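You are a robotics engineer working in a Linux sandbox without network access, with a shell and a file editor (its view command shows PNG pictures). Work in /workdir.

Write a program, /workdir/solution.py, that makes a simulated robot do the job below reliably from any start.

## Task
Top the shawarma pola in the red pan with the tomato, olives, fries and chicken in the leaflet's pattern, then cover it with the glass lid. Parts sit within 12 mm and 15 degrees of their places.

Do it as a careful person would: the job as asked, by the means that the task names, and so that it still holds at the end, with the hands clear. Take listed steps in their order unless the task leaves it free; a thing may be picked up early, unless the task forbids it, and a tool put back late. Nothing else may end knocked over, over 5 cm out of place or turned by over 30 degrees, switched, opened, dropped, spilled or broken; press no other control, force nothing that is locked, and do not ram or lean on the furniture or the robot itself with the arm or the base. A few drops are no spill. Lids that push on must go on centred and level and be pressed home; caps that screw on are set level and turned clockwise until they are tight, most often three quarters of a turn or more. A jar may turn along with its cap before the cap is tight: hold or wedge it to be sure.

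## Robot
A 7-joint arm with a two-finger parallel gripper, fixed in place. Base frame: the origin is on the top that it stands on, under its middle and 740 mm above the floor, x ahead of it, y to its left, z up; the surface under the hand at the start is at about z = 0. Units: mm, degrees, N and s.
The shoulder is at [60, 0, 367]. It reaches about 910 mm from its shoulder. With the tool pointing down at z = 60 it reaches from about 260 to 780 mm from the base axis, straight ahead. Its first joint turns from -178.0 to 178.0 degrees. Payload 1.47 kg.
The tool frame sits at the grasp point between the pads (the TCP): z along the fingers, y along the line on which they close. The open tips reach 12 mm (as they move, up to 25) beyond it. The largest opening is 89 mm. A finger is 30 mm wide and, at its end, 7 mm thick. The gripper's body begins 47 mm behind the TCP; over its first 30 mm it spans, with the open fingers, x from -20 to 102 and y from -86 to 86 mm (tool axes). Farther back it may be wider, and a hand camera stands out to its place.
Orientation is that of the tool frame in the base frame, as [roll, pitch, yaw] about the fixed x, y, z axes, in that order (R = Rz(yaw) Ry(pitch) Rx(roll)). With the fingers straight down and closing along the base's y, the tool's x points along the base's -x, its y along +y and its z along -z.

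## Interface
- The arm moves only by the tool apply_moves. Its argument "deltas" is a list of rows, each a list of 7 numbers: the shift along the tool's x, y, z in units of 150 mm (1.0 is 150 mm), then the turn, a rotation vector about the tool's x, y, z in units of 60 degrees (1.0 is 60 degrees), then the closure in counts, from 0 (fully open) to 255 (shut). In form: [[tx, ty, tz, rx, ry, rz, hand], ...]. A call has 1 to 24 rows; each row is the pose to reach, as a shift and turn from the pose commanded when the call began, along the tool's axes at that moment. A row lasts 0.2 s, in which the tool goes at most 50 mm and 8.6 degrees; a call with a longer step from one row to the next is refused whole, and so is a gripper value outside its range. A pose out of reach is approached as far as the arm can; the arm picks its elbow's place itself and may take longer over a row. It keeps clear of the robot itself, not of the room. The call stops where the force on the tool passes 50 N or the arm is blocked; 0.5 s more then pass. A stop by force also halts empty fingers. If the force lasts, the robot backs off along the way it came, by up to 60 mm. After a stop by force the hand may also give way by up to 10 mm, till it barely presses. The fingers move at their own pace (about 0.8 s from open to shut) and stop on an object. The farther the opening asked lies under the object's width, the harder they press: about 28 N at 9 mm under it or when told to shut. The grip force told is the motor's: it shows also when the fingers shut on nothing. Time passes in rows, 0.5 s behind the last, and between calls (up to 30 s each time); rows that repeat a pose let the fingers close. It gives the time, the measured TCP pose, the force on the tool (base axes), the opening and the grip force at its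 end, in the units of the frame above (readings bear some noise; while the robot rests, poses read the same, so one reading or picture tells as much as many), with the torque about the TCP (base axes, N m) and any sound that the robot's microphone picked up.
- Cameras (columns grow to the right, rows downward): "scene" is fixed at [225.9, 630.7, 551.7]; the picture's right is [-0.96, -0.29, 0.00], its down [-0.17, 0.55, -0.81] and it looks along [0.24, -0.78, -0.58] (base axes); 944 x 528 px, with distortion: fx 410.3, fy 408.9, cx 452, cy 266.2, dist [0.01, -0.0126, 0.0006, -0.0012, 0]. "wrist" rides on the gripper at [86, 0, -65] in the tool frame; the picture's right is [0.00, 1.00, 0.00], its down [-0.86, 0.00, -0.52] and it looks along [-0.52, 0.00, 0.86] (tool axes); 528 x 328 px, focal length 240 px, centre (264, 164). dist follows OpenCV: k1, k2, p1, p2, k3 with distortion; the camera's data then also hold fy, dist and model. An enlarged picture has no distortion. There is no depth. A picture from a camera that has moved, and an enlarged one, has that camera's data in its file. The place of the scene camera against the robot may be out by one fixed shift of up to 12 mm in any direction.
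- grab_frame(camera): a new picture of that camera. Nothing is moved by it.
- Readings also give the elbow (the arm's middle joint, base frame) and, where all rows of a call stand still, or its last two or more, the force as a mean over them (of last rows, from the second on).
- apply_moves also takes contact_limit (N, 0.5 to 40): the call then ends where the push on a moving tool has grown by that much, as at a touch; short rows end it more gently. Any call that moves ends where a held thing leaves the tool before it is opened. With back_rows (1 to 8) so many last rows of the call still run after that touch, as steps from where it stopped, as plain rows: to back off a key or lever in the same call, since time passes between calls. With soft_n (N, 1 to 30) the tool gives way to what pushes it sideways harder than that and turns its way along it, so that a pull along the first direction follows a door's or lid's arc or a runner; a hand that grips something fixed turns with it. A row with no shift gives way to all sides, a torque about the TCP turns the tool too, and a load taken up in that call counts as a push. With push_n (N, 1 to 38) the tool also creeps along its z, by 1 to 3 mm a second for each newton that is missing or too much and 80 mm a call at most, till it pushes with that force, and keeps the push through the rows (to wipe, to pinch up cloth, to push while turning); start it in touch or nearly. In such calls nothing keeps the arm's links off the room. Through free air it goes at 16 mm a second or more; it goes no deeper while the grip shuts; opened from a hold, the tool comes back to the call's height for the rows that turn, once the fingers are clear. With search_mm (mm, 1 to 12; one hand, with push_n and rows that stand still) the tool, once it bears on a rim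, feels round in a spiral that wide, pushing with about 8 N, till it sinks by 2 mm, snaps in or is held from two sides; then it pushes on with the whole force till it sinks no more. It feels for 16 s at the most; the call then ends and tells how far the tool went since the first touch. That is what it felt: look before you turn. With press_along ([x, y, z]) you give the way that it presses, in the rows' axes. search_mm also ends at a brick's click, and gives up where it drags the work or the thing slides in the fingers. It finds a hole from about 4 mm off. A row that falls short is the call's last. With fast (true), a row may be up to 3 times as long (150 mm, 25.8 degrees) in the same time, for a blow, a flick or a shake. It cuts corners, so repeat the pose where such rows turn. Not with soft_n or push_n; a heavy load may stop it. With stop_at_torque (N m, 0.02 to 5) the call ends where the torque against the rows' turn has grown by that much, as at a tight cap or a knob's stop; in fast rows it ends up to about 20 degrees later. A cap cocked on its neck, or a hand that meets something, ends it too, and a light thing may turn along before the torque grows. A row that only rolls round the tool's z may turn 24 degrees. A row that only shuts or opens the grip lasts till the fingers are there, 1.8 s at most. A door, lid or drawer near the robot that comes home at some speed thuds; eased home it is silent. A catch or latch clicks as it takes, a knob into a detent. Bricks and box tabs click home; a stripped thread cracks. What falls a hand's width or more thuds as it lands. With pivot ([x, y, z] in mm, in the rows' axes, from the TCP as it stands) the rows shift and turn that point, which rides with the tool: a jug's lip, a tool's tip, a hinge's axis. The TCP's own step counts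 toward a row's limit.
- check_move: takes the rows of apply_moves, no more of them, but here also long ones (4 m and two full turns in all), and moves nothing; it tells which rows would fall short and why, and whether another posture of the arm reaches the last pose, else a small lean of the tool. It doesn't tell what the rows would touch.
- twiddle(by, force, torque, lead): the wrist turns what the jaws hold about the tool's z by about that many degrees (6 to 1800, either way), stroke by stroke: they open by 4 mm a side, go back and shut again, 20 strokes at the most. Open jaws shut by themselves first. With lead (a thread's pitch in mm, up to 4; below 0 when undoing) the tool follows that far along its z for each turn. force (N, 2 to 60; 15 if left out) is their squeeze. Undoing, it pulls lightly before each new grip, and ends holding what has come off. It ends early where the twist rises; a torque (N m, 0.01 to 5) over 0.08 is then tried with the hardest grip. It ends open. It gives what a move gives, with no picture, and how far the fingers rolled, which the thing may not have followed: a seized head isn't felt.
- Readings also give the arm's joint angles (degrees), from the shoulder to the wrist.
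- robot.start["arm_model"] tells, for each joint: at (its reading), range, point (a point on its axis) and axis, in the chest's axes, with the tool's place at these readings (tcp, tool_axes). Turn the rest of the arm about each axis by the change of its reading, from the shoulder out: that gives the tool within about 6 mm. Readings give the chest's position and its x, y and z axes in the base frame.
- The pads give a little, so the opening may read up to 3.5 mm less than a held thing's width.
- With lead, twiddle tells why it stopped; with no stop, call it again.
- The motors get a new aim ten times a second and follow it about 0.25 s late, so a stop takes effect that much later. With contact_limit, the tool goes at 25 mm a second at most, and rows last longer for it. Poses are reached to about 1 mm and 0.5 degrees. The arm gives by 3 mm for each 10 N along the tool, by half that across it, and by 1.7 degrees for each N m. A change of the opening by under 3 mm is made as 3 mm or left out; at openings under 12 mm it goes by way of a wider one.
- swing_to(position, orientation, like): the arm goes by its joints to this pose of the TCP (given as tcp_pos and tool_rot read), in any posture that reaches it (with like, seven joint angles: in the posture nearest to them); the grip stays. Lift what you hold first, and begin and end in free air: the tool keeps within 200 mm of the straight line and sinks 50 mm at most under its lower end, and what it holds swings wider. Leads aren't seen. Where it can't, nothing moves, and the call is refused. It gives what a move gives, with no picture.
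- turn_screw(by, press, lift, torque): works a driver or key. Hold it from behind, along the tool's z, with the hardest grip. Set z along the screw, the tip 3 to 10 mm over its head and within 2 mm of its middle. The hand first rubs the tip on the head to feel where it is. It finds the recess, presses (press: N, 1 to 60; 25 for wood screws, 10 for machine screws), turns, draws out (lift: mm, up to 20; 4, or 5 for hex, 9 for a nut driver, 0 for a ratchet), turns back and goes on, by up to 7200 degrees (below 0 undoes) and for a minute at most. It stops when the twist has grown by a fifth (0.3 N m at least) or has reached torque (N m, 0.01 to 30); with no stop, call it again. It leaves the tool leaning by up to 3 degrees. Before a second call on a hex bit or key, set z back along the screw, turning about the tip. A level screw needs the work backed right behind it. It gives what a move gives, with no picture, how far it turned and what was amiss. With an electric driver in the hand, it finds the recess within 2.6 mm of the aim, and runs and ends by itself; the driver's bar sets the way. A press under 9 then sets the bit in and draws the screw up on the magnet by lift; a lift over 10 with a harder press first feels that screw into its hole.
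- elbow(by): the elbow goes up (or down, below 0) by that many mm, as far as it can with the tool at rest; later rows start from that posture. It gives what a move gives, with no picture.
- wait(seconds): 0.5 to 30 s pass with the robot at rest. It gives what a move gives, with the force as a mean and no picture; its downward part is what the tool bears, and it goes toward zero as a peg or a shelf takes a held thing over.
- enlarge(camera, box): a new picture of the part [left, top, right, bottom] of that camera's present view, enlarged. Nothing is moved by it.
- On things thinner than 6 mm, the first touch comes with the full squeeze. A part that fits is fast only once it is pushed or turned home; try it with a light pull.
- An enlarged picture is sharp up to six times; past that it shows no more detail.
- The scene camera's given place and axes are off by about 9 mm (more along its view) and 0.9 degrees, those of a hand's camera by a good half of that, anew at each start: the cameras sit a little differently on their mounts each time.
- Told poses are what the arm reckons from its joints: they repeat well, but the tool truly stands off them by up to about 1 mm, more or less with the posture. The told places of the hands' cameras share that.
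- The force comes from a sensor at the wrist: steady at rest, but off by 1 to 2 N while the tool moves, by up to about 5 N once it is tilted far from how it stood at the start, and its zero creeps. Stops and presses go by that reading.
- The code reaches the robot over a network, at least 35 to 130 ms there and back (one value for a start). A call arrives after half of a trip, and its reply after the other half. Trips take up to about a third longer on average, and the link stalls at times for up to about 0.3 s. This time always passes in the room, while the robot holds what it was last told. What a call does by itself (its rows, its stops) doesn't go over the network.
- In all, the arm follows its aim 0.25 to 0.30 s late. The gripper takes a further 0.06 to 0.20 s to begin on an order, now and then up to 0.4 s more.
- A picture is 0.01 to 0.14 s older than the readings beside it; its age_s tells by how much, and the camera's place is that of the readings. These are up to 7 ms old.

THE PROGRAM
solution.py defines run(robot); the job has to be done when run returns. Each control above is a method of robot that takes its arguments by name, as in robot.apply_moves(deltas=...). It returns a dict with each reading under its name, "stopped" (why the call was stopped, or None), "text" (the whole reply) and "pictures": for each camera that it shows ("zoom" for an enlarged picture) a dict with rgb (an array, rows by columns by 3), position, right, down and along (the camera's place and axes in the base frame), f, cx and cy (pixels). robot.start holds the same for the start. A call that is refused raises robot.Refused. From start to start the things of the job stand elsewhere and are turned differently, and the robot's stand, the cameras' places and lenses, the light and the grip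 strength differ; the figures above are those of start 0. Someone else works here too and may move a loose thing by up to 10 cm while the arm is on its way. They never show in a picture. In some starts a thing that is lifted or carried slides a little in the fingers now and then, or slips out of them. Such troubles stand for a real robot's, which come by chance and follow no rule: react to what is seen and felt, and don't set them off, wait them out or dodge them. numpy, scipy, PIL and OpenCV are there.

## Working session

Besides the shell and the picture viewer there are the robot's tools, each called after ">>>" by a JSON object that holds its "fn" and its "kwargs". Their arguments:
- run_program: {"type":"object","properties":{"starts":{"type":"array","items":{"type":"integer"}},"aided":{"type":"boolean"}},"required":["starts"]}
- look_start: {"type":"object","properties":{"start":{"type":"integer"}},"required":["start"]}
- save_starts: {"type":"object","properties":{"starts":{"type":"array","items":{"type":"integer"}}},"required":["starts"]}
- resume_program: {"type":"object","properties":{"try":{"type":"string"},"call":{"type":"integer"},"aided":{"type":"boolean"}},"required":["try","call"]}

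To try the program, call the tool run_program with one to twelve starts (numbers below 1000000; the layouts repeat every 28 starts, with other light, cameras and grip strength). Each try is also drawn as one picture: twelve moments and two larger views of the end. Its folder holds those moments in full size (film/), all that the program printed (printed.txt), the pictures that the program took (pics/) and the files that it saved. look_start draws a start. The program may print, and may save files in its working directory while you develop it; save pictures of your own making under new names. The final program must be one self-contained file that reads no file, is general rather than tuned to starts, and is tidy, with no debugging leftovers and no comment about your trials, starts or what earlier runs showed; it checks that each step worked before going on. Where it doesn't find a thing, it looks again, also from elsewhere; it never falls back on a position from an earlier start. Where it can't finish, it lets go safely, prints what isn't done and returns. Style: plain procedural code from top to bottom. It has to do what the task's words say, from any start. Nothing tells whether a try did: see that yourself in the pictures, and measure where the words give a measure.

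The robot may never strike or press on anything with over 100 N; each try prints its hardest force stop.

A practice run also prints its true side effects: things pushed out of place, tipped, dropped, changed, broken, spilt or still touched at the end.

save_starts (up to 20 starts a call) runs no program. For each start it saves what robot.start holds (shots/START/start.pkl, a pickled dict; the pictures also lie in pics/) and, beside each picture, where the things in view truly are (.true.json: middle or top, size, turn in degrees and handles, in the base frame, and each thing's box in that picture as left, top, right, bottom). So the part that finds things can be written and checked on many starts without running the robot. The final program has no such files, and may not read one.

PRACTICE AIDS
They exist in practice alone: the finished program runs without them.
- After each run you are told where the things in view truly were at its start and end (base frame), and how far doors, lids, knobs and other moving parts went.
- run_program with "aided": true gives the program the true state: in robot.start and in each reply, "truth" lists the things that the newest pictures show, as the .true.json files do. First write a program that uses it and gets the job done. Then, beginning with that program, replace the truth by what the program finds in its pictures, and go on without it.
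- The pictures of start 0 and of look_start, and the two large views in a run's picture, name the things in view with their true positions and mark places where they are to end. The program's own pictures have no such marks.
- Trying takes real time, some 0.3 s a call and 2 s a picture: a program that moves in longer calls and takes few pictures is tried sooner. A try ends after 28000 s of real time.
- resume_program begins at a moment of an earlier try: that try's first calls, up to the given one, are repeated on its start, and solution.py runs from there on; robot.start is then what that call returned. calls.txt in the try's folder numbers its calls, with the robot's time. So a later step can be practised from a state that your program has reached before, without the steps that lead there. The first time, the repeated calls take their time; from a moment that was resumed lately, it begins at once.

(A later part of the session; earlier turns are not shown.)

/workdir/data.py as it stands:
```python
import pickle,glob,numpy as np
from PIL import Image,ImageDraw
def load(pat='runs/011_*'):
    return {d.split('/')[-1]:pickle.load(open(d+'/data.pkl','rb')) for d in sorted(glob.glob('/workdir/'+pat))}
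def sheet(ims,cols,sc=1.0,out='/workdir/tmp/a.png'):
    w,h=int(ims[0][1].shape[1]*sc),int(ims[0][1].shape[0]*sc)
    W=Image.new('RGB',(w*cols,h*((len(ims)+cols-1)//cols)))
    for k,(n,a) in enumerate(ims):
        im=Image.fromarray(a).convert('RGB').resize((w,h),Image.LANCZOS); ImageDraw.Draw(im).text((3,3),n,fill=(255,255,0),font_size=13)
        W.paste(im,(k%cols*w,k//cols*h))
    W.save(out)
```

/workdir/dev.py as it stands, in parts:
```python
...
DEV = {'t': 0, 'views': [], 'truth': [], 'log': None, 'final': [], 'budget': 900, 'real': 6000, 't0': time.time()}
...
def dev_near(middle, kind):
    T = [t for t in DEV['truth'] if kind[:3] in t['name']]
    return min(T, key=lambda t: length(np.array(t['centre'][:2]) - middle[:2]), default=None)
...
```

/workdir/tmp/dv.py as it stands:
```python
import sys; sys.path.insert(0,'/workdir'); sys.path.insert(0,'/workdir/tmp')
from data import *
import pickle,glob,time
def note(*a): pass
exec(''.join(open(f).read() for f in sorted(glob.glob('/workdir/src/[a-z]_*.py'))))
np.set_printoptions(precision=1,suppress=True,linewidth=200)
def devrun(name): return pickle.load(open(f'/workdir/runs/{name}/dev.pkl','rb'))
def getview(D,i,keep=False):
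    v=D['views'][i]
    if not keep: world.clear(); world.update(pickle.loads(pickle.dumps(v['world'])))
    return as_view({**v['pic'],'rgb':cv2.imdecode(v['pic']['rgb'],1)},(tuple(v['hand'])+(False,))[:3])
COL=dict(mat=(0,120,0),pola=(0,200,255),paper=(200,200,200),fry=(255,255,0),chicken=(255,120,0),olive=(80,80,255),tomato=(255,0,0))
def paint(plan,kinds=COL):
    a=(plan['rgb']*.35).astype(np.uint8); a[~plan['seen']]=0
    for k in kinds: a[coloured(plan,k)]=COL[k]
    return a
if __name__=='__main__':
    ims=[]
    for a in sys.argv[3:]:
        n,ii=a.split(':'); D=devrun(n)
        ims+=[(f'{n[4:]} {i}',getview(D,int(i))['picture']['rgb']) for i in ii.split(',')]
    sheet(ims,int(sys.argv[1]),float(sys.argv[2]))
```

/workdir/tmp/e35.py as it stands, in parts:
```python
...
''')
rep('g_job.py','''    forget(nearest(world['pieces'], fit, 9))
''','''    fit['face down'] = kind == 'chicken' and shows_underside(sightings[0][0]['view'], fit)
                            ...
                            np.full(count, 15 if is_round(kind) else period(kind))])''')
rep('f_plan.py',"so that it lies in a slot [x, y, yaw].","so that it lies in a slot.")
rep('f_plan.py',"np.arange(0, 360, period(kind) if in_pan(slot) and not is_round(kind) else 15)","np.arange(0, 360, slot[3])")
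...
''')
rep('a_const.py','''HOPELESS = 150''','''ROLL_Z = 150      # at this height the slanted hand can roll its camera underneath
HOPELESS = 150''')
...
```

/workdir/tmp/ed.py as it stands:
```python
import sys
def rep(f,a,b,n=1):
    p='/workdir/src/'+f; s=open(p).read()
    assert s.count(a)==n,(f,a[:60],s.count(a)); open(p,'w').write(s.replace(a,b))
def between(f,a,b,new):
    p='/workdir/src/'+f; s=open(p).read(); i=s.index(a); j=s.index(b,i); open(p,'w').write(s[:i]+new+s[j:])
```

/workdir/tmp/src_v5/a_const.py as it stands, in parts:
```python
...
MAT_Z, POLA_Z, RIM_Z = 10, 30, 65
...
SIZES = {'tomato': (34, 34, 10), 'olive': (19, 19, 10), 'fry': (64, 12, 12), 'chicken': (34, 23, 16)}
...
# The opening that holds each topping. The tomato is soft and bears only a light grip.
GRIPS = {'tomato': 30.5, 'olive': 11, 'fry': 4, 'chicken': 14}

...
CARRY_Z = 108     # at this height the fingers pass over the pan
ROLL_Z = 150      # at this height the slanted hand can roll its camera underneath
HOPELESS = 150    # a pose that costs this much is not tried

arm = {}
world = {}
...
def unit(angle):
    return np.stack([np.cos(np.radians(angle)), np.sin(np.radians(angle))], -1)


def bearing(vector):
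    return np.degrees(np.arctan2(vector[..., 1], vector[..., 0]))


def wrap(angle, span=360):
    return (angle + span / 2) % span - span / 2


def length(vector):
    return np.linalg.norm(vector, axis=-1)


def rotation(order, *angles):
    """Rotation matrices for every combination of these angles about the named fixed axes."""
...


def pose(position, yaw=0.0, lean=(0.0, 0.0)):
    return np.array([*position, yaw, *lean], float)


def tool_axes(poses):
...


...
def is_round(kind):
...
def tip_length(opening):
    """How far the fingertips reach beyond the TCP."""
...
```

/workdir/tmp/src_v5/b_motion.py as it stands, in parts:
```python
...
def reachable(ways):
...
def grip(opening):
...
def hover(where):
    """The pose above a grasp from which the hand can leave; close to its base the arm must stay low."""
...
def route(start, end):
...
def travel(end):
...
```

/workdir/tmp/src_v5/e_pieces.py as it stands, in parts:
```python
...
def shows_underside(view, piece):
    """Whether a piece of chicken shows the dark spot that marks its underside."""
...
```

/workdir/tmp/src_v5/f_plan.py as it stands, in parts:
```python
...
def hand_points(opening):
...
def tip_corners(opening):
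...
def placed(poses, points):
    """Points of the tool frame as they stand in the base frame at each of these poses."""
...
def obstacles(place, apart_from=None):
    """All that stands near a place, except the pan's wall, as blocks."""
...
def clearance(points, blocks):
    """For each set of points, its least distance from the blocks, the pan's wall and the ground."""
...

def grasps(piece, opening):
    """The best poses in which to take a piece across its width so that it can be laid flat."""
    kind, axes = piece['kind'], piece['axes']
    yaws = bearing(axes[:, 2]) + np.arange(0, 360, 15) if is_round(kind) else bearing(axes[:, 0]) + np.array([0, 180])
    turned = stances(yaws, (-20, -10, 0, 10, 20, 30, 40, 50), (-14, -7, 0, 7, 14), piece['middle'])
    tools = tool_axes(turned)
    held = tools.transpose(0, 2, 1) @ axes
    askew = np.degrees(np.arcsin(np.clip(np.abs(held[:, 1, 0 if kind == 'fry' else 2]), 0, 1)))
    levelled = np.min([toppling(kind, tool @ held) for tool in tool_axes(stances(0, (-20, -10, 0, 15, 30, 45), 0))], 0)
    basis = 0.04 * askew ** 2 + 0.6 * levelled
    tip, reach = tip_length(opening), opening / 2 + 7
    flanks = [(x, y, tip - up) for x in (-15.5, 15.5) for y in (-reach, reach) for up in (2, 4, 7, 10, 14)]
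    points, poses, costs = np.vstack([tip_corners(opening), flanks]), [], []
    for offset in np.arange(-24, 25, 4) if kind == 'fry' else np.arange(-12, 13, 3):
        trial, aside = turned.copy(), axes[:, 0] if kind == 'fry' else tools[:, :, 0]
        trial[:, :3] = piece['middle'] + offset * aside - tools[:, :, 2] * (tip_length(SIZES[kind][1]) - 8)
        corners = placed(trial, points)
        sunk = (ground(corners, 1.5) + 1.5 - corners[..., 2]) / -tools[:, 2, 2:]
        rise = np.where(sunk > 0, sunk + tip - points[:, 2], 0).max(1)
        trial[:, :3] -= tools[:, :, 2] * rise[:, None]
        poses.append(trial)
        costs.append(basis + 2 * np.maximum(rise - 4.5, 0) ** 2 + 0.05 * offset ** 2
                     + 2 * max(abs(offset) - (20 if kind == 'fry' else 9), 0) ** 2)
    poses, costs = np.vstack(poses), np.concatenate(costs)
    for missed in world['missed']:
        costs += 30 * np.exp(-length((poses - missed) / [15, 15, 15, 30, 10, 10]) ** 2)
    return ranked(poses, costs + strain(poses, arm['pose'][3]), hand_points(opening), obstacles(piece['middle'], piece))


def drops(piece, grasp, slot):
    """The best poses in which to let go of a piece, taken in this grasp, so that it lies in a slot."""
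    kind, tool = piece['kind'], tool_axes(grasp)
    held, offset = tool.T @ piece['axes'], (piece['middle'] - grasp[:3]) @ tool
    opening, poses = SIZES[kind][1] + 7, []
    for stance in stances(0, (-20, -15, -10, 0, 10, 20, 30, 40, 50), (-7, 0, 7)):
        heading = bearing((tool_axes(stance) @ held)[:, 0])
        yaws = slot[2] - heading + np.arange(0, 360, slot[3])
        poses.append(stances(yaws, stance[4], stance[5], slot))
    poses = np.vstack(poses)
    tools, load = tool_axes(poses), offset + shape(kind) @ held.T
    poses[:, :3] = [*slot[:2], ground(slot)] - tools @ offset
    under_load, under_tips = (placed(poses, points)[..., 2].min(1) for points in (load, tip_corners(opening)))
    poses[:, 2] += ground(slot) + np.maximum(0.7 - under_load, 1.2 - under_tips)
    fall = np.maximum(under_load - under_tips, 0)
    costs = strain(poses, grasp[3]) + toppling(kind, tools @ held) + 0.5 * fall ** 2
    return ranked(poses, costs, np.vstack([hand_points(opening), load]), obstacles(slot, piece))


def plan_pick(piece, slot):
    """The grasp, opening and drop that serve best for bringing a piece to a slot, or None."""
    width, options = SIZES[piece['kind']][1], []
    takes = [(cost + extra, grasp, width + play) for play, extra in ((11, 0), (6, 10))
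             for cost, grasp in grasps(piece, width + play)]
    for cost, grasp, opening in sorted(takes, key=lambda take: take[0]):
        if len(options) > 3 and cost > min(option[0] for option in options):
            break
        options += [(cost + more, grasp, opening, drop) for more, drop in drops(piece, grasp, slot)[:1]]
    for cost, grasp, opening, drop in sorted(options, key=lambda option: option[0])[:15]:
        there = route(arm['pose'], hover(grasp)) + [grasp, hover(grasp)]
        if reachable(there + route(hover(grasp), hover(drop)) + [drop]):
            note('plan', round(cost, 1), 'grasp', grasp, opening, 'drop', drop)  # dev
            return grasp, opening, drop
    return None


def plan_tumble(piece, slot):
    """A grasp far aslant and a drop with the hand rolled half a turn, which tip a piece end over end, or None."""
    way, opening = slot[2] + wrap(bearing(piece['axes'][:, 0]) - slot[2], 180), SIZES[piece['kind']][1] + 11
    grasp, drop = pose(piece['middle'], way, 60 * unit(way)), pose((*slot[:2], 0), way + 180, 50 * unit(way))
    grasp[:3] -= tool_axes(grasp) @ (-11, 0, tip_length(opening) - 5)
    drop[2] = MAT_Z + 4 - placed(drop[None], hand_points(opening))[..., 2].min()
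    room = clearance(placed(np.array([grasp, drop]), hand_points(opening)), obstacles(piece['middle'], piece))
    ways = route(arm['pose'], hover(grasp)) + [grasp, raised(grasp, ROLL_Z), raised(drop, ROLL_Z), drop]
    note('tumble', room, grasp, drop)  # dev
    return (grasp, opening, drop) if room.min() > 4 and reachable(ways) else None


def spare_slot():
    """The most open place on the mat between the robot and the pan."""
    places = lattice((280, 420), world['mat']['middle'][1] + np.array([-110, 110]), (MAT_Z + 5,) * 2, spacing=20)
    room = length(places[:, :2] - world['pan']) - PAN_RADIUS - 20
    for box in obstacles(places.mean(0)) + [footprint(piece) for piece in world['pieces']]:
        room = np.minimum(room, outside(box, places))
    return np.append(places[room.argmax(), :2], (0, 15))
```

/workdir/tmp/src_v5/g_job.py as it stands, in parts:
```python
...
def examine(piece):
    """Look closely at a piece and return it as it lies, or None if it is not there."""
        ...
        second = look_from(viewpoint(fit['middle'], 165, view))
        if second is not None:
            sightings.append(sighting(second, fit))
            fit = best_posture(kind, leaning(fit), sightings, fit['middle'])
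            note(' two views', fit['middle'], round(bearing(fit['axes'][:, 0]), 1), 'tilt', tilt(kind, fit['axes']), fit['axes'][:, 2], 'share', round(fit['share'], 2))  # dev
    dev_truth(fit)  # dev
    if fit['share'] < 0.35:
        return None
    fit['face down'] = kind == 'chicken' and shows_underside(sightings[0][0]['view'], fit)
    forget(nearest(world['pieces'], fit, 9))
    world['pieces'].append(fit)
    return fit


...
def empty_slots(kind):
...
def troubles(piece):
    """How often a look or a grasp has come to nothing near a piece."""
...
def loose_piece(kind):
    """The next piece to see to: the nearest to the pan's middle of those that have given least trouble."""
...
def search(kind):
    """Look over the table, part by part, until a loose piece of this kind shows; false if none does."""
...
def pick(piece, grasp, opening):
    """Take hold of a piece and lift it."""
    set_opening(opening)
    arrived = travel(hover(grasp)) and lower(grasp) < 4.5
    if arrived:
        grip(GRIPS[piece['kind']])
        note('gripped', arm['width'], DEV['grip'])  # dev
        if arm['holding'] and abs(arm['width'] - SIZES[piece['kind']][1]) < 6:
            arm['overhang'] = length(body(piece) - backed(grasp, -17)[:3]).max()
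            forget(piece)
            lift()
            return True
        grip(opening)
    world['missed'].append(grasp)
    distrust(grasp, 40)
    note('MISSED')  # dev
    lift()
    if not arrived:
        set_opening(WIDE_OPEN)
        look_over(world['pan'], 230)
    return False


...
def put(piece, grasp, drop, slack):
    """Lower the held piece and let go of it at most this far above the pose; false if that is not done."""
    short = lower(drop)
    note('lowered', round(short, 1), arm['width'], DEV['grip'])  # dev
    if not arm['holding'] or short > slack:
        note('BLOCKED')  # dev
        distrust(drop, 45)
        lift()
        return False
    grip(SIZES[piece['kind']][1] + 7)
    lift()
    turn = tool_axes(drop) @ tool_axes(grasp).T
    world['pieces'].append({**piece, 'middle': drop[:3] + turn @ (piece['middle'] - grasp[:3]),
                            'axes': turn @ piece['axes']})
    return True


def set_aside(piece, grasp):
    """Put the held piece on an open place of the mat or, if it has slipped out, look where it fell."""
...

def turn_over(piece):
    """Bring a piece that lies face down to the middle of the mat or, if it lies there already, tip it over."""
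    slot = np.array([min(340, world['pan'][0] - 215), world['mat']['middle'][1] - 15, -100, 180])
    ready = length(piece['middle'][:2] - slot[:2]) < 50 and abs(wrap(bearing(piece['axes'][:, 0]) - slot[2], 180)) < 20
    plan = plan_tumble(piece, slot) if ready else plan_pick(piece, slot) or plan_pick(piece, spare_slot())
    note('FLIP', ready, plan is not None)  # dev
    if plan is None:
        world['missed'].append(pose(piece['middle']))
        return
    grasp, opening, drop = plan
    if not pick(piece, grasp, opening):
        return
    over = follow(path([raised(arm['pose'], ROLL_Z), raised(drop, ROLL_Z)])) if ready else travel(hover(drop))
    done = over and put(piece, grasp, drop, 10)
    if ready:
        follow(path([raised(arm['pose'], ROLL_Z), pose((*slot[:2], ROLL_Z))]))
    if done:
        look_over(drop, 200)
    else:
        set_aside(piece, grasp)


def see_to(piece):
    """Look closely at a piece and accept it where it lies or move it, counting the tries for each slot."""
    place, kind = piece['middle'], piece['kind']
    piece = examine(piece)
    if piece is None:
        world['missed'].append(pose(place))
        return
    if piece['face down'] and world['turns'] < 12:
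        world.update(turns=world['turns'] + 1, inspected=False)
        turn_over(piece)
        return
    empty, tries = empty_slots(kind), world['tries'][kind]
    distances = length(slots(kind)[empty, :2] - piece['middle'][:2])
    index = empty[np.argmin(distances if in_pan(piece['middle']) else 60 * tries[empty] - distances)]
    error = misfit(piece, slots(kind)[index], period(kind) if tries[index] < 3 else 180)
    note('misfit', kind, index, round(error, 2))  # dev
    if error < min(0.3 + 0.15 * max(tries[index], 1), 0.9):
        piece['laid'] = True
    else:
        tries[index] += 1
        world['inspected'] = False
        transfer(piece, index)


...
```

```bash
cd /workdir/tmp && cat > e38.py <<'EOF'
from ed import *
rep('a_const.py',"ROLL_Z = 150      # at this height the slanted hand can roll its camera underneath\n","")
rep('a_const.py',"'chicken': 14}","'chicken': 9}")
rep('f_plan.py','''def grasps(piece, opening):
    """The best poses in which to take a piece across its width so that it can be laid flat."""
    kind, axes = piece['kind'], piece['axes']
    yaws = bearing(axes[:, 2]) + np.arange(0, 360, 15) if is_round(kind) else bearing(axes[:, 0]) + np.array([0, 180])
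''','''def held_width(piece, grasp):
    """How wide a piece is between the fingers: its length if they close on its ends."""
    return SIZES[piece['kind']][0 if abs(tool_axes(grasp)[:, 1] @ piece['axes'][:, 0]) > 0.7 else 1]


def grasps(piece, width, opening):
    """The best poses in which to take a piece where it is this wide, so that it can be laid flat."""
    kind, axes = piece['kind'], piece['axes']
    along = bearing(axes[:, 0]) + (90 if width > SIZES[kind][1] else 0)
    yaws = bearing(axes[:, 2]) + np.arange(0, 360, 15) if is_round(kind) else along + np.array([0, 180])
''')
rep('f_plan.py',"(tip_length(SIZES[kind][1]) - 8)","(tip_length(width) - 8)")
rep('f_plan.py',"opening, poses = SIZES[kind][1] + 7, []","opening, poses = held_width(piece, grasp) + 7, []")
rep('f_plan.py','''    width, options = SIZES[piece['kind']][1], []
    takes = [(cost + extra, grasp, width + play) for play, extra in ((11, 0), (6, 10))
             for cost, grasp in grasps(piece, width + play)]
''','''    (ends, sides, _), options = SIZES[piece['kind']], []
    holds = [(sides, 11, 0), (sides, 6, 10)] + ([(ends, 11, 45)] if piece['kind'] == 'chicken' else [])
    takes = [(cost + extra, grasp, width + play) for width, play, extra in holds
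             for cost, grasp in grasps(piece, width, width + play)]
''')
between('f_plan.py','def plan_tumble','def spare_slot','''def plan_roll(piece):
    """A grasp of a piece's ends from far aslant and a drop slanting the other way, to roll it over; or None."""
    way, ends = wrap(bearing(piece['axes'][:, 0]), 180) - 90, SIZES[piece['kind']][0]
    grasp, drop = (pose(piece['middle'], way, lean * unit(way)) for lean in (62, -38))
    grasp[:3] -= tool_axes(grasp) @ (-11, 0, tip_length(ends) - 5)
    drop[2] += MAT_Z + 2 - placed(drop[None], tip_corners(ends))[..., 2].min()
    room = clearance(placed(np.array([grasp, drop]), hand_points(ends + 11)), obstacles(piece['middle'], piece))
    ways = route(arm['pose'], hover(grasp)) + [grasp, hover(grasp)] + route(hover(grasp), hover(drop)) + [drop]
    note('roll', room, grasp, drop)  # dev
    return (grasp, ends + 11, drop) if room.min() > 2 and reachable(ways) else None


''')
rep('g_job.py',"""    fit['face down'] = kind == 'chicken' and shows_underside(sightings[0][0]['view'], fit)
""","""    fit['overturned'] = kind == 'chicken' and (fit['share'] < 0.76 or shows_underside(sightings[0][0]['view'], fit))
""")
rep('g_job.py',"""        if arm['holding'] and abs(arm['width'] - SIZES[piece['kind']][1]) < 6:
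""","""        if arm['holding'] and 0.6 * held_width(piece, grasp) < arm['width'] < held_width(piece, grasp) + 6:
""")
rep('g_job.py',"grip(SIZES[piece['kind']][1] + 7)","grip(held_width(piece, grasp) + 7)")
between('g_job.py','def turn_over','def see_to','''def turn_over(piece):
    """Bring an overturned piece to an open part of the mat or, if it lies there already, roll it over."""
    slot = np.array([min(335, world['pan'][0] - 200), world['mat']['middle'][1] + 105, 0, 180])
    ready = length(piece['middle'][:2] - slot[:2]) < 45 and abs(wrap(bearing(piece['axes'][:, 0]), 180)) < 20
    plan = plan_roll(piece) if ready else plan_pick(piece, slot) or plan_pick(piece, spare_slot())
    note('FLIP', ready, plan is not None)  # dev
    if plan is None:
        world['missed'].append(pose(piece['middle']))
        return
    grasp, opening, drop = plan
    if pick(piece, grasp, opening) and not (travel(hover(drop)) and put(piece, grasp, drop, 10)):
        set_aside(piece, grasp)


''')
rep('g_job.py',"piece['face down']","piece['overturned']")
EOF
python3 e38.py; cd ..; cat > tmp/tb.py <<'EOF'
from dv import *
D=devrun('025_start102'); getview(D,len(D['views'])-1); world['pieces']=[]; print(world['mat'])
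piece={'kind':'chicken','middle':np.array([335,57,17.8]),'axes':rotation('z',0)[0]}
way,ends=-90,34
for l in (-34,-36,-38,-40):
    grasp, drop = (pose(piece['middle'], way, lean * unit(way)) for lean in (62, l))
    grasp[:3] -= tool_axes(grasp) @ (-11, 0, tip_length(ends) - 5)
    drop[2] += MAT_Z + 2 - placed(drop[None], tip_corners(ends))[..., 2].min()
    P=placed(np.array([grasp, drop]), hand_points(ends + 11))
    print(grasp,drop,clearance(P, obstacles(piece['middle'], piece)),P[0][P[0,:,2].argmin()],P[1][P[1,:,2].argmin()], 'piece at', drop[:3]+tool_axes(drop)@(-11, 0, tip_length(ends) - 5))
EOF
python3 tmp/tb.py
```

```text
{'middle': array([550. , -43.8]), 'yaw': 90.0, 'half': array([169.8, 431. ]), 'top': 10, 'rounding': 0}
[335.   69.   36.6 -90.    0.  -62. ] [335.   57.   40.9 -90.   -0.   34. ] [8.  8.9] [364.5  55.7  12. ] [312.5  57.2  12.9] piece at [335.  77.  31.]
[335.   69.   36.6 -90.    0.  -62. ] [335.   57.   40.9 -90.   -0.   36. ] [8.  8.9] [364.5  55.7  12. ] [309.   58.2  12.9] piece at [335.   77.3  31.6]
[335.   69.   36.6 -90.    0.  -62. ] [335.   57.   40.8 -90.   -0.   38. ] [8.  6.5] [364.5  55.7  12. ] [360.  -56.4  10.5] piece at [335.   77.6  32.3]
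[335.   69.   36.6 -90.    0.  -62. ] [335.   57.   40.7 -90.   -0.   40. ] [8.  2.5] [364.5  55.7  12. ] [360.  -55.3   6.5] piece at [335.   77.9  32.9]
```

```bash
cd /workdir/tmp && cat > e39.py <<'EOF'
from ed import *
rep('f_plan.py','''    grasp[:3] -= tool_axes(grasp) @ (-11, 0, tip_length(ends) - 5)
''','''    for where in (grasp, drop):
        where[:3] -= tool_axes(where) @ (-11, 0, tip_length(ends) - 5)
''')
EOF
python3 e39.py; cd ..; cat > tmp/flip.py <<'EOF'

def true_tilt(p):
    t = dev_near(p['middle'], 'chicken')
    return (t['tilt'], t['yaw'], t['centre']) if t and length(np.array(t['centre'][:2]) - p['middle'][:2]) < 10 else None
def experiments(n):
    slot = np.array([335, world['mat']['middle'][1] + 105, 0, 360]); k = 0; want = 0
    for _ in range(3 * n):
        p = loose_piece('chicken') or (search('chicken') and loose_piece('chicken'))
        p = examine(p)
        if p is None: continue
        yaw = bearing(p['axes'][:, 0]); flat = p['share'] > 0.76
        ready = length(p['middle'][:2] - slot[:2]) < 45 and abs(wrap(yaw, 180)) < 20
        if ready and (not flat or abs(wrap(yaw - want)) < 90 or not p['overturned']):
            print('roll', true_tilt(p), 'fit', round(yaw), round(p['share'], 2), p['overturned'], 't', DEV['t']); turn_over(p); k += 1
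            if p['overturned'] and flat: want = 180 - want
            if k >= n: break
        else:
            print('move', true_tilt(p), 'fit', round(yaw), round(p['share'], 2), p['overturned'])
            slot[2] = want; slot[3] = 360 if flat and p['overturned'] else 180
            plan = plan_pick(p, slot)
            if plan and pick(p, plan[0], plan[1]) and not (travel(hover(plan[2])) and put(p, plan[0], plan[2], 10)): set_aside(p, plan[0])
    p = examine(loose_piece('chicken')); print('end', p and true_tilt(p))
def top_pola():
    DEV['budget'] = 1000
    for kind in ('olive', 'chicken'):
        for n in range(30):
            if len(empty_slots(kind)) <= (kind == 'chicken'): break
            if not (loose_piece(kind) or search(kind)): break
            see_to(loose_piece(kind))
            if kind == 'chicken':
                for p in world['pieces']:
                    if p['kind'] == kind and p['middle'][1] > 140 and not troubles(p): world['missed'].append(pose(p['middle']))
    note('EXPERIMENTS'); world['missed'].clear()
    experiments(9)
def cover(): pass
EOF
python3 build.py dev tmp/flip.py
```

```text
1556 lines
```

>>> {"fn": "run_program", "kwargs": {"starts": [84,90,102], "aided": true}}

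```text
start 84: the program ran to its end; ended at 525 s after 731 calls; force stops 0; side effects: none; picture: runs/026_start84/film.png
truly, at the start (base frame, mm): red nonstick pan middle [553.0, -45.0, 38.0], turned -180.0 degrees; glass lid middle [843.0, -108.0, 40.0], turned 91.0 degrees; french fry middle [290.0, -327.0, 6.0], turned 123.0 degrees; chicken piece middle [383.0, 1.0, 18.0], turned -154.0 degrees; olive ring middle [413.0, 70.0, 15.0], turned 0.0 degrees; french fry middle [223.0, -180.0, 16.0], turned -175.0 degrees; chicken piece middle [273.0, -43.0, 18.0], turned 165.0 degrees; olive ring middle [362.0, -50.0, 15.0], turned -62.0 degrees; french fry middle [328.0, -138.0, 16.0], turned -179.0 degrees; chicken piece middle [198.0, -43.0, 18.0], turned 176.0 degrees; olive ring middle [313.0, 70.0, 15.0], turned 0.0 degrees; french fry middle [237.0, -144.0, 16.0], turned 177.0 degrees; chicken piece middle [271.0, 157.0, 8.0], turned -152.0 degrees; olive ring middle [250.0, 71.0, 15.0], turned 160.0 degrees; french fry middle [328.0, -96.0, 16.0], turned -176.0 degrees; chicken piece middle [273.0, 11.0, 18.0], turned -178.0 degrees
truly, at the end (base frame, mm): red nonstick pan middle [553.0, -45.0, 38.0], turned -180.0 degrees; glass lid middle [843.0, -108.0, 40.0], turned 91.0 degrees; french fry middle [290.0, -327.0, 6.0], turned 123.0 degrees; chicken piece middle [641.0, -44.0, 38.0], turned 90.0 degrees; olive ring middle [578.0, -86.0, 35.0], turned 0.0 degrees; french fry middle [223.0, -180.0, 16.0], turned -175.0 degrees; chicken piece middle [597.0, -121.0, 38.0], turned 30.0 degrees; olive ring middle [602.0, -44.0, 35.0], turned -64.0 degrees; french fry middle [328.0, -138.0, 16.0], turned -179.0 degrees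; chicken piece middle [510.0, 33.0, 38.0], turned -150.0 degrees; olive ring middle [578.0, -2.0, 35.0], turned 0.0 degrees; french fry middle [237.0, -144.0, 16.0], turned 177.0 degrees; chicken piece middle [332.0, 49.0, 18.0], turned 170.0 degrees; olive ring middle [528.0, -88.0, 35.0], turned 158.0 degrees; french fry middle [328.0, -96.0, 16.0], turned -176.0 degrees; chicken piece middle [597.0, 32.0, 38.0], turned 151.0 degrees
move (180, -152.0, [271.0, 157.0, 8.0]) fit 27 0.9 True
roll (180, -179.0, [334.0, 62.0, 18.0]) fit -3 0.92 True t 347.8
roll (94, 179.0, [335.0, 59.0, 21.0]) fit 177 0.59 True t 378.8
roll (0, 179.0, [334.0, 58.0, 18.0]) fit 177 0.85 False t 403.9
move (180, 170.0, [332.0, 49.0, 18.0]) fit -12 0.92 True
move (180, 170.0, [332.0, 49.0, 18.0]) fit -15 0.92 True
move (180, 170.0, [332.0, 49.0, 18.0]) fit -15 0.91 True
move (180, 170.0, [332.0, 49.0, 18.0]) fit -15 0.92 True
move (180, 170.0, [332.0, 49.0, 18.0]) fit -15 0.91 True
move (180, 170.0, [332.0, 49.0, 18.0]) fit -15 0.91 True
move (180, 170.0, [332.0, 49.0, 18.0]) fit -15 0.91 True
move (180, 170.0, [332.0, 49.0, 18.0]) fit -15 0.91 True
move (180, 170.0, [332.0, 49.0, 18.0]) fit -15 0.91 True
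move (180, 170.0, [332.0, 49.0, 18.0]) fit -15 0.9 True
move (180, 170.0, [332.0, 49.0, 18.0]) fit -15 0.92 True
move (180, 170.0, [332.0, 49.0, 18.0]) fit -15 0.92 True
move (180, 170.0, [332.0, 49.0, 18.0]) fit -15 0.92 True
move (180, 170.0, [332.0, 49.0, 18.0]) fit -15 0.92 True
move (180, 170.0, [332.0, 49.0, 18.0]) fit -15 0.91 True
move (180, 170.0, [332.0, 49.0, 18.0]) fit -15 0.91 True
move (180, 170.0, [332.0, 49.0, 18.0]) fit -15 0.91 True
move (180, 170.0, [332.0, 49.0, 18.0]) fit -15 0.92 True
move (180, 170.0, [332.0, 49.0, 18.0]) fit -15 0.92 True
move (180, 170.0, [332.0, 49.0, 18.0]) fit -15 0.92 True
move (180, 170.0, [332.0, 49.0, 18.0]) fit -15 0.91 True
move (180, 170.0, [332.0, 49.0, 18.0]) fit -15 0.92 True
move (180, 170.0, [332.0, 49.0, 18.0]) fit -15 0.92 True
end (180, 170.0, [332.0, 49.0, 18.0])
The pola is topped and covered.

start 90: the program ran to its end; ended at 604 s after 674 calls; force stops 0; side effects: none; picture: runs/026_start90/film.png
truly, at the start (base frame, mm): red nonstick pan middle [553.0, -45.0, 38.0], turned -180.0 degrees; glass lid middle [886.0, -42.0, 40.0], turned 180.0 degrees; french fry middle [243.0, -270.0, 6.0], turned -1.0 degrees; chicken piece middle [385.0, 7.0, 18.0], turned 176.0 degrees; olive ring middle [413.0, 70.0, 15.0], turned 0.0 degrees; french fry middle [223.0, -180.0, 16.0], turned -175.0 degrees; chicken piece middle [273.0, -43.0, 18.0], turned 165.0 degrees; olive ring middle [377.0, 65.0, 15.0], turned 137.0 degrees; french fry middle [328.0, -138.0, 16.0], turned -179.0 degrees; chicken piece middle [211.0, -31.0, 18.0], turned -20.0 degrees; olive ring middle [300.0, 96.0, 15.0], turned -30.0 degrees; french fry middle [223.0, -138.0, 16.0], turned -177.0 degrees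; chicken piece middle [400.0, 160.0, 8.0], turned -7.0 degrees; olive ring middle [245.0, 12.0, 15.0], turned -1.0 degrees; french fry middle [328.0, -96.0, 16.0], turned -176.0 degrees; chicken piece middle [290.0, 22.0, 18.0], turned 26.0 degrees
truly, at the end (base frame, mm): red nonstick pan middle [553.0, -45.0, 38.0], turned -180.0 degrees; glass lid middle [886.0, -42.0, 40.0], turned 180.0 degrees; french fry middle [243.0, -270.0, 6.0], turned -1.0 degrees; chicken piece middle [640.0, -46.0, 38.0], turned 90.0 degrees; olive ring middle [576.0, -87.0, 35.0], turned 0.0 degrees; french fry middle [223.0, -180.0, 16.0], turned -175.0 degrees; chicken piece middle [598.0, 31.0, 38.0], turned 150.0 degrees; olive ring middle [601.0, -44.0, 35.0], turned 136.0 degrees; french fry middle [328.0, -138.0, 16.0], turned -179.0 degrees; chicken piece middle [508.0, -122.0, 38.0], turned -30.0 degrees; olive ring middle [577.0, -2.0, 35.0], turned -30.0 degrees; french fry middle [223.0, -138.0, 16.0], turned -177.0 degrees; chicken piece middle [336.0, 44.0, 18.0], turned -3.0 degrees; olive ring middle [528.0, -88.0, 35.0], turned -1.0 degrees; french fry middle [328.0, -96.0, 16.0], turned -176.0 degrees; chicken piece middle [595.0, -121.0, 38.0], turned 32.0 degrees
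move (180, -7.0, [400.0, 160.0, 8.0]) fit 171 0.92 True
roll (180, 180.0, [335.0, 58.0, 18.0]) fit -3 0.91 True t 354.7
move (180, 180.0, [335.0, 58.0, 18.0]) fit -3 0.92 True
roll (180, 8.0, [332.0, 59.0, 18.0]) fit -174 0.91 True t 384.4
move (180, 8.0, [332.0, 59.0, 18.0]) fit -174 0.92 True
roll (180, 180.0, [335.0, 59.0, 18.0]) fit -3 0.91 True t 415.8
move (180, 180.0, [335.0, 59.0, 18.0]) fit -3 0.91 True
roll (180, 0.0, [336.0, 59.0, 18.0]) fit 177 0.92 True t 441.9
roll (94, -1.0, [337.0, 59.0, 21.0]) fit -177 0.56 True t 468.8
roll (0, 2.0, [336.0, 60.0, 18.0]) fit 0 0.83 False t 491.5
move (180, -3.0, [336.0, 44.0, 18.0]) fit 174 0.91 True
move (180, -3.0, [336.0, 44.0, 18.0]) fit 174 0.91 True
move (180, -3.0, [336.0, 44.0, 18.0]) fit 174 0.91 True
move (180, -3.0, [336.0, 44.0, 18.0]) fit 174 0.91 True
move (180, -3.0, [336.0, 44.0, 18.0]) fit 174 0.91 True
move (180, -3.0, [336.0, 44.0, 18.0]) fit 174 0.91 True
move (180, -3.0, [336.0, 44.0, 18.0]) fit 174 0.91 True
move (180, -3.0, [336.0, 44.0, 18.0]) fit 174 0.91 True
move (180, -3.0, [336.0, 44.0, 18.0]) fit 174 0.91 True
move (180, -3.0, [336.0, 44.0, 18.0]) fit 174 0.91 True
move (180, -3.0, [336.0, 44.0, 18.0]) fit 174 0.91 True
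move (180, -3.0, [336.0, 44.0, 18.0]) fit 174 0.91 True
move (180, -3.0, [336.0, 44.0, 18.0]) fit 174 0.91 True
move (180, -3.0, [336.0, 44.0, 18.0]) fit 174 0.91 True
move (180, -3.0, [336.0, 44.0, 18.0]) fit 174 0.91 True
move (180, -3.0, [336.0, 44.0, 18.0]) fit 174 0.91 True
move (180, -3.0, [336.0, 44.0, 18.0]) fit 174 0.91 True
end (180, -3.0, [336.0, 44.0, 18.0])
The pola is topped and covered.

start 102: the program ran to its end; ended at 493 s after 746 calls; force stops 0; side effects: none; picture: runs/026_start102/film.png
truly, at the start (base frame, mm): red nonstick pan middle [553.0, -45.0, 38.0], turned -180.0 degrees; glass lid middle [872.0, 3.0, 40.0], turned -3.0 degrees; french fry middle [275.0, -240.0, 6.0], turned -18.0 degrees; chicken piece middle [367.0, 123.0, 18.0], turned -89.0 degrees; olive ring middle [378.0, 83.0, 15.0], turned 90.0 degrees; french fry middle [223.0, -180.0, 16.0], turned -175.0 degrees; chicken piece middle [298.0, -20.0, 18.0], turned 161.0 degrees; olive ring middle [402.0, -53.0, 15.0], turned 41.0 degrees; french fry middle [328.0, -138.0, 16.0], turned -179.0 degrees; chicken piece middle [222.0, -32.0, 18.0], turned -152.0 degrees; olive ring middle [305.0, 94.0, 15.0], turned -12.0 degrees; french fry middle [223.0, -138.0, 16.0], turned -177.0 degrees; chicken piece middle [243.0, 159.0, 8.0], turned 6.0 degrees; olive ring middle [263.0, 82.0, 15.0], turned 0.0 degrees; french fry middle [328.0, -96.0, 16.0], turned -176.0 degrees; chicken piece middle [313.0, 28.0, 18.0], turned 164.0 degrees
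truly, at the end (base frame, mm): red nonstick pan middle [553.0, -45.0, 38.0], turned -180.0 degrees; glass lid middle [872.0, 3.0, 40.0], turned -3.0 degrees; french fry middle [275.0, -240.0, 6.0], turned -18.0 degrees; chicken piece middle [596.0, -121.0, 38.0], turned 31.0 degrees; olive ring middle [577.0, -87.0, 35.0], turned 90.0 degrees; french fry middle [223.0, -180.0, 16.0], turned -175.0 degrees; chicken piece middle [598.0, 32.0, 38.0], turned 150.0 degrees; olive ring middle [602.0, -45.0, 35.0], turned 43.0 degrees; french fry middle [328.0, -138.0, 16.0], turned -179.0 degrees; chicken piece middle [507.0, -121.0, 38.0], turned -28.0 degrees; olive ring middle [577.0, -1.0, 35.0], turned -15.0 degrees; french fry middle [223.0, -138.0, 16.0], turned -177.0 degrees; chicken piece middle [333.0, 59.0, 18.0], turned 177.0 degrees; olive ring middle [528.0, -88.0, 35.0], turned -1.0 degrees; french fry middle [328.0, -96.0, 16.0], turned -176.0 degrees; chicken piece middle [641.0, -47.0, 38.0], turned 90.0 degrees
move (180, 6.0, [243.0, 159.0, 8.0]) fit 180 0.93 True
roll (180, -176.0, [334.0, 61.0, 18.0]) fit 0 0.92 True t 352.9
roll (94, -178.0, [334.0, 61.0, 21.0]) fit 177 0.58 True t 377.2
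roll (0, 177.0, [334.0, 63.0, 18.0]) fit 177 0.82 False t 399.1
move (180, 177.0, [333.0, 59.0, 18.0]) fit -6 0.92 True
move (180, 177.0, [333.0, 59.0, 18.0]) fit -6 0.92 True
move (180, 177.0, [333.0, 59.0, 18.0]) fit -6 0.92 True
move (180, 177.0, [333.0, 59.0, 18.0]) fit -6 0.92 True
move (180, 177.0, [333.0, 59.0, 18.0]) fit -6 0.92 True
move (180, 177.0, [333.0, 59.0, 18.0]) fit -6 0.92 True
move (180, 177.0, [333.0, 59.0, 18.0]) fit -6 0.91 True
move (180, 177.0, [333.0, 59.0, 18.0]) fit -6 0.92 True
move (180, 177.0, [333.0, 59.0, 18.0]) fit -6 0.92 True
move (180, 177.0, [333.0, 59.0, 18.0]) fit -6 0.92 True
move (180, 177.0, [333.0, 59.0, 18.0]) fit -6 0.92 True
move (180, 177.0, [333.0, 59.0, 18.0]) fit -6 0.92 True
move (180, 177.0, [333.0, 59.0, 18.0]) fit -6 0.92 True
move (180, 177.0, [333.0, 59.0, 18.0]) fit -6 0.91 True
move (180, 177.0, [333.0, 59.0, 18.0]) fit -6 0.92 True
move (180, 177.0, [333.0, 59.0, 18.0]) fit -6 0.92 True
move (180, 177.0, [333.0, 59.0, 18.0]) fit -6 0.92 True
move (180, 177.0, [333.0, 59.0, 18.0]) fit -6 0.92 True
move (180, 177.0, [333.0, 59.0, 18.0]) fit -6 0.92 True
move (180, 177.0, [333.0, 59.0, 18.0]) fit -6 0.92 True
move (180, 177.0, [333.0, 59.0, 18.0]) fit -6 0.92 True
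move (180, 177.0, [333.0, 59.0, 18.0]) fit -6 0.92 True
move (180, 177.0, [333.0, 59.0, 18.0]) fit -6 0.92 True
end (180, 177.0, [333.0, 59.0, 18.0])
The pola is topped and covered.
```

```bash
cd /workdir; awk '/EXPERIMENTS/{p=1} p' runs/026_start90/log.txt | grep -vE "misfit|  spot|truth|pan check|zoom" | cut -c1-200 | awk '/short/{n++; if(n>2) next} !/short/{n=0} {print}' | head -60; cat tmp/jj.py
```

```text
 326.2 c238 EXPERIMENTS
 329.0 c241   view 66 [357.3 137.4 107.1  30.1   0.1  -0.2] 
 329.0 c242 examine chicken [400.1 160.8   7.8] 171.0 tilt 0.0 share 0.92
 329.0 c243 plan 27.1 grasp [400.1 160.8  25.9  -9.    0.    0. ] 34 drop [335.   58.8  36.6 180.    0.   -0. ]
 338.5 c246 gripped 21.7 25.9
 349.5 c249 lowered 0.3 21.3 26.0
 354.7 c254   view 68 [360.4  16.2 111.5 120.1  -0.2  -0.4] 
 354.7 c255 examine chicken [336.1  57.2  17.8] -3.0 tilt 0.0 share 0.91
 354.7 c255 roll [8.  6.5] [336.8  69.2  36.6 -93.   -3.2 -61.9] [335.1  36.6  40.8 -93.    2.   37.9]
 354.7 c256   short row 7, 8, 9 (row 7: joint 7 at its end (1 is at the shoulder); short by 11.0 mm and 22.0 degrees; another post
 354.7 c256 FLIP True False
 357.1 c259   view 70 [360.6  13.8 111.7 119.8   0.1   0. ] 
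 357.1 c260 examine chicken [336.   57.1  17.8] -3.0 tilt 0.0 share 0.92
 357.1 c261 plan 36.7 grasp [336.   57.1  35.9  -3.    0.    0. ] 34 drop [335.   58.8  36.6 180.   -0.    0. ]
 368.3 c264 gripped 21.7 26.0
 379.0 c267 lowered -0.1 18.5 20.8
 384.4 c272   view 72 [360.7  15.4 112.3 120.    0.2   0.1] 
 384.4 c273 examine chicken [331.8  58.9  17.8] -174.0 tilt 0.0 share 0.91
 384.4 c273 roll [8.  6.5] [330.6  70.9  36.6 -84.    6.5 -61.7] [334.   38.4  40.8 -84.   -4.   37.8]
 384.4 c274   short row 6, 7, 8 (row 6: joint 7 at its end (1 is at the shoulder); short by 15.0 mm and 30.0 degrees; another post
 384.4 c274 FLIP True False
 386.8 c277   view 74 [356.6  16.8 112.4 120.1  -0.   -0.4] 
 386.8 c278 examine chicken [332.   58.5  17.8] -174.0 tilt 0.0 share 0.92
 386.8 c279 plan 38.1 grasp [335.6  58.9  38.2   6.   -9.9  -1. ] 34 drop [331.4  58.8  38.9 180.   10.   -0. ]
 397.6 c282 gripped 21.7 25.9
 410.0 c286 lowered 0.3 21.7 25.6
 415.8 c291   view 76 [359.8  15.8 112.  120.3  -0.2   0.1] 
 415.8 c292 examine chicken [335.2  57.2  17.8] -3.0 tilt 0.0 share 0.91
 415.8 c292 roll [8.  6.5] [335.8  69.2  36.6 -93.   -3.2 -61.9] [334.1  36.6  40.8 -93.    2.   37.9]
 415.8 c293   short row 7, 8, 9 (row 7: joint 7 at its end (1 is at the shoulder); short by 9.0 mm and 20.0 degrees; another postu
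 415.8 c293 FLIP True False
 418.0 c296   view 78 [360.1  14.4 111.8 120.    0.3  -0.2] 
 418.0 c297 examine chicken [336.   57.4  17.8] -3.0 tilt 0.0 share 0.91
 418.0 c298 plan 25.5 grasp [336.   57.4  35.9 177.   -0.    0. ] 34 drop [335.   58.8  36.6   0.    0.    0. ]
 427.2 c301 gripped 21.7 25.9
 438.0 c304 lowered 0.1 21.7 25.8
 441.9 c309   view 80 [285.1  59.  111.8  -0.1  -0.1   0.2] 
 441.9 c310 examine chicken [335.6  60.1  17.8] 177.0 tilt 0.0 share 0.92
 441.9 c310 roll [8.  6.5] [336.2  72.   36.6 -93.   -3.2 -61.9] [334.5  39.5  40.8 -93.    2.   37.9]
 441.9 c311 FLIP True True
 453.3 c314 gripped 31.5 26.2
 464.2 c317 lowered 0.3 31.5 25.8
 468.8 c322   view 82 [335.3 110.4 112.8 -89.8  -0.1  -0. ] 
 468.8 c323 examine chicken [336.7  61.   17.8] -177.0 tilt 0.0 share 0.56
 468.8 c323 roll [8.  6.5] [336.   72.9  36.6 -87.    3.2 -61.9] [337.7  40.4  40.8 -87.   -2.   37.9]
 468.8 c324 FLIP True True
 477.6 c327 gripped 31.5 26.4
 486.9 c330 lowered -0.3 31.5 26.1
 491.5 c335   view 84 [337.4 111.1 112.  -89.9  -0.1   0.2] 
 491.5 c336 examine chicken [337.3  59.   17.8] 0.0 tilt 0.0 share 0.83
 491.5 c336 roll [8.  6.5] [337.3  71.   36.6 -90.    0.  -62. ] [337.3  38.4  40.8 -90.   -0.   38. ]
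 491.5 c337 FLIP True True
 500.6 c340 gripped 31.5 25.8
 509.6 c343 lowered -0.4 31.5 25.6
 514.4 c348   view 86 [337.4 108.3 112.  -89.8   0.1  -0.1] 
 514.4 c349 examine chicken [337.   45.4  17.8] 174.0 tilt 0.0 share 0.91
 514.4 c350   short row 5, 6, 7 (row 5: the arm would meet the robot's body; short by 1.0 mm and 54.0 degrees; another posture of 
 514.4 c351   short row 5, 6, 7 (row 5: the arm would meet the robot's body; short by 1.0 mm and 54.0 degrees; another posture of 
 519.4 c367   view 88 [337.1  95.5 112.2 -90.2  -0.    0. ] 
 519.4 c368 examine chicken [336.8  45.7  17.8] 174.0 tilt 0.0 share 0.91
from dv import *
N=sys.argv[2:]; T=float(sys.argv[1]); W=Image.new('RGB',(1500,330*len(N)),'white'); d=ImageDraw.Draw(W)
for k,n in enumerate(N):
    M=[m for m in devrun(n)['moves'] if m[0]<T]; t=np.array([m[0] for m in M]); J=np.array([m[3] for m in M]); P=np.array([m[1] for m in M]); y0=330*k+165
    for g in (-180,-90,0,90,180): d.line([(0,y0-g*.85),(1500,y0-g*.85)],fill=(210,210,210))
    for q,(v,c,l) in enumerate(((J[:,0],'red','j1'),(J[:,1],'brown','j2'),(J[:,2],'orange','j3'),(J[:,4],'green','j5'),(J[:,5],'blue','j6'),(J[:,6],'purple','j7'),(P[:,3],'black','yaw'))):
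        d.line([(a/T*1500,y0-b*.85) for a,b in zip(t,v)],fill=c); d.text((5+40*q,330*k+2),l,fill=c,font_size=14)
    off=np.array([m[2] for m in M]); print(n,np.percentile(np.abs(off),[50,90],axis=0).round(2).tolist())
    print([(p.round().astype(int).tolist(),j[:3].round().astype(int).tolist()) for p,j in zip(P,J) if j[1]<-33][:7])
W.save('a.png')
```

```bash
cd /workdir && cat > tmp/jm.py <<'EOF'
from dv import *
n,t0,t1=sys.argv[1],float(sys.argv[2]),float(sys.argv[3])
for m in devrun(n)['moves']:
    if t0<=m[0]<=t1: print(round(m[0],1),m[1].round().astype(int).tolist(),'J',np.round(m[3]).astype(int).tolist())
EOF
python3 tmp/jm.py 026_start90 326 515 | awk 'NR%2==1' | head -50
```

```text
326.2 [466, 7, 132, 30, 0, 0] J [-21, 11, 21, 142, -8, 28, -23]
332.9 [400, 161, 108, -9, 0, 0] J [1, 11, 22, 148, -11, 22, 42]
338.5 [401, 160, 26, -9, 0, 0] J [12, 28, 8, 144, -25, 9, 53]
345.6 [335, 59, 108, 180, 0, 0] J [-21, -4, 35, 167, 8, 16, -173]
350.6 [335, 58, 37, 180, 0, 0] J [-2, 20, 1, 160, -52, 0, -128]
354.7 [360, 16, 112, 120, 0, 0] J [-31, -1, 35, 163, 1, 18, -118]
363.0 [336, 57, 108, -3, 0, 0] J [-30, -4, 45, 167, 12, 16, 6]
368.3 [336, 58, 36, -3, 0, 0] J [-9, 20, 7, 158, -59, 3, 60]
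375.1 [335, 59, 108, 180, 0, 0] J [-16, -4, 30, 167, 6, 16, -172]
380.1 [335, 59, 36, 180, 0, 0] J [2, 19, -1, 161, -44, -1, -134]
384.4 [360, 16, 112, 120, 0, 0] J [-31, -2, 34, 164, 3, 18, -120]
392.5 [339, 59, 108, 6, -10, -1] J [-25, 2, 36, 158, 0, 30, 6]
397.6 [336, 58, 38, 6, -10, -1] J [-19, 21, 23, 155, -29, 18, 26]
404.6 [330, 59, 108, 180, 10, 0] J [-9, -5, 22, 176, -7, 0, -161]
410.0 [331, 59, 39, 180, 10, 0] J [-15, 22, 14, 152, -126, 6, -57]
412.9 [328, 59, 108, 180, 10, 0] J [3, -4, -1, 173, -42, 1, -135]
418.0 [360, 14, 112, 120, 0, 0] J [14, -1, -12, 164, -2, 17, -116]
425.9 [336, 57, 36, 177, 0, 0] J [10, 18, 1, 164, -3, -2, -164]
428.9 [336, 57, 108, 177, 0, 0] J [-3, -3, 15, 167, 4, 16, -168]
438.0 [335, 59, 37, 0, 0, 0] J [6, 19, -3, 162, -40, -1, 42]
440.6 [335, 59, 108, 0, 0, -1] J [-20, -4, 34, 167, 6, 16, 8]
447.9 [337, 90, 108, -93, -3, -62] J [-75, -56, 124, 132, 6, 64, 131]
453.3 [335, 73, 37, -93, -3, -62] J [-81, -65, 133, 129, 11, 57, 132]
459.5 [334, 27, 108, -93, 2, 38] J [-52, 6, 36, 159, 56, 41, 26]
465.3 [335, 39, 41, -93, 2, 38] J [-49, 27, 34, 154, 62, 25, 15]
468.8 [336, 110, 112, -90, 0, 0] J [-44, -5, 70, 164, 16, 19, 100]
476.4 [336, 73, 37, -87, 3, -62] J [-83, -60, 136, 132, 1, 52, 138]
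479.5 [336, 90, 108, -87, 3, -62] J [-76, -49, 128, 135, -4, 60, 137]
486.9 [338, 40, 41, -87, -2, 38] J [-45, 27, 31, 153, 56, 27, 17]
489.4 [338, 29, 108, -87, -2, 38] J [-46, 8, 31, 157, 51, 42, 26]
495.0 [337, 89, 108, -90, 0, -62] J [20, 34, 26, 130, -49, 85, 175]
500.6 [337, 71, 36, -90, 0, -62] J [37, 44, 6, 127, -48, 72, 176]
505.6 [337, 26, 109, -90, 0, 38] J [10, 7, -25, 156, 59, 47, 22]
510.6 [337, 38, 40, -90, 0, 38] J [8, 25, -19, 151, 77, 47, 6]
514.4 [337, 109, 112, -90, 0, 0] J [23, -2, -1, 164, -1, 18, 112]
```

```bash
cd /workdir && python3 tmp/jm.py 025_start102 183 212; python3 tmp/jm.py 025_start118 190 207 | tail -3; python3 tmp/jm.py 026_start84 345 420 | grep -E -- "-6[12]\]|3[78]\]" | awk 'NR%3==1'; python3 - <<'EOF'
import pickle
S=pickle.load(open('/workdir/shots/0/start.pkl','rb')); print([j['range'] for j in S['arm_model']['joints']] if 'joints' in S['arm_model'] else S['arm_model'])
EOF
cat tmp/el.py
```

```text
183.9 [312, -103, 112, 60, 0, 0] J [-17, -6, -6, 169, -2, 17, -81]
190.5 [340, -42, 109, -81, -13, -50] J [-4, 21, 23, 144, -53, 68, 146]
191.9 [344, -32, 108, -105, -16, -58] J [4, 29, 20, 137, -52, 77, 173]
196.1 [340, -49, 37, -105, -16, -58] J [17, 40, 4, 134, -53, 66, 176]
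197.3 [340, -48, 37, -105, -16, -58] J [17, 40, 4, 134, -53, 66, 176]
198.9 [344, -31, 111, -105, -16, -58] J [18, 26, 7, 138, -47, 73, 168]
204.5 [338, -59, 150, 75, -13, -48] J [1, 10, 16, 148, -48, 66, -20]
209.0 [338, -59, 67, 75, -13, -48] J [0, 27, 14, 143, -58, 61, -7]
210.6 [337, -58, 67, 75, -13, -48] J [0, 27, 14, 143, -58, 61, -7]
212.0 [341, -44, 108, 75, -13, -48] J [1, 19, 17, 144, -52, 64, -13]
199.6 [344, -33, 108, -102, -12, -59] J [-6, 31, 31, 138, -58, 81, 176]
204.6 [340, -50, 37, -102, -12, -59] J [20, 40, 1, 135, -55, 63, 176]
206.3 [341, -50, 36, -102, -13, -58] J [20, 39, 1, 135, -54, 64, 176]
353.8 [336, 91, 108, -93, -3, -62] J [63, 33, -17, 130, -29, 72, 161]
360.9 [335, 90, 109, -93, -3, -62] J [63, 33, -18, 130, -29, 72, 160]
369.4 [334, 40, 41, -93, 2, 38] J [108, -38, -129, 159, 32, 12, 36]
389.0 [334, 72, 37, -93, -3, -62] J [36, 44, 7, 126, -45, 72, 176]
395.3 [332, 28, 108, -93, 2, 38] J [12, 6, -27, 159, 62, 46, 21]
401.8 [332, 28, 108, -93, 2, 38] J [13, 6, -29, 158, 62, 46, 21]
412.5 [335, 71, 36, -93, -3, -62] J [40, 44, 2, 126, -43, 70, 173]
{'at': [70.27, -44.39, -41.85, 141.33, -28.62, 76.53, -135.1], 'range': [[-175.0, 175.0], [-116.0, 118.0], [-175.0, 175.0], [-3.0, 181.0], [-175.0, 175.0], [-95.0, 178.0], [-175.0, 175.0]], 'point': [[60.0, 0.0, 0.0], [60.0, 0.0, 0.0], [-9.2, -192.9, 209.4], [33.2, -178.4, 236.8], [306.7, 41.5, 223.3], [306.7, 41.5, 223.3], [360.5, 95.2, 126.3]], 'axis': [[0.0, 0.0, 1.0], [-0.9413, 0.3376, 0.0], [-0.2361, -0.6585, 0.7146], [-0.5402, 0.7003, 0.4667], [0.6891, 0.6864, -0.2324], [-0.7056, 0.7086, 0.0009], [-0.0003, 0.001, -1.0]], 'slides': [False, False, False, False, False, False, False], 'tcp': [360.4, 95.3, -23.4], 'tool_axes': [[-1.0, 0.0003, 0.0003], [0.0003, 1.0, 0.001], [-0.0003, 0.001, -1.0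]]}
from dv import *
for r in sorted(glob.glob('runs/020_start*')+glob.glob('runs/021_start*')):
    D=devrun(r[5:]); M=D['moves']; E=np.array([m[6] for m in M]); J=np.array([m[3] for m in M]); W=np.array([m[5] for m in M])
    c=np.any(np.abs(J[:,0:5:2])>(75,50,75),1)
    print(r[5:],'n',len(M),'contorted',c.sum(),'held',(c&(W<33)).sum(),'elbow min z',E[E[:,2].argmin()].round(),'min y',E[E[:,1].argmin()].round(),'min x',E[:,0].min().round(), 'J2max',J[:,1].max().round())
```

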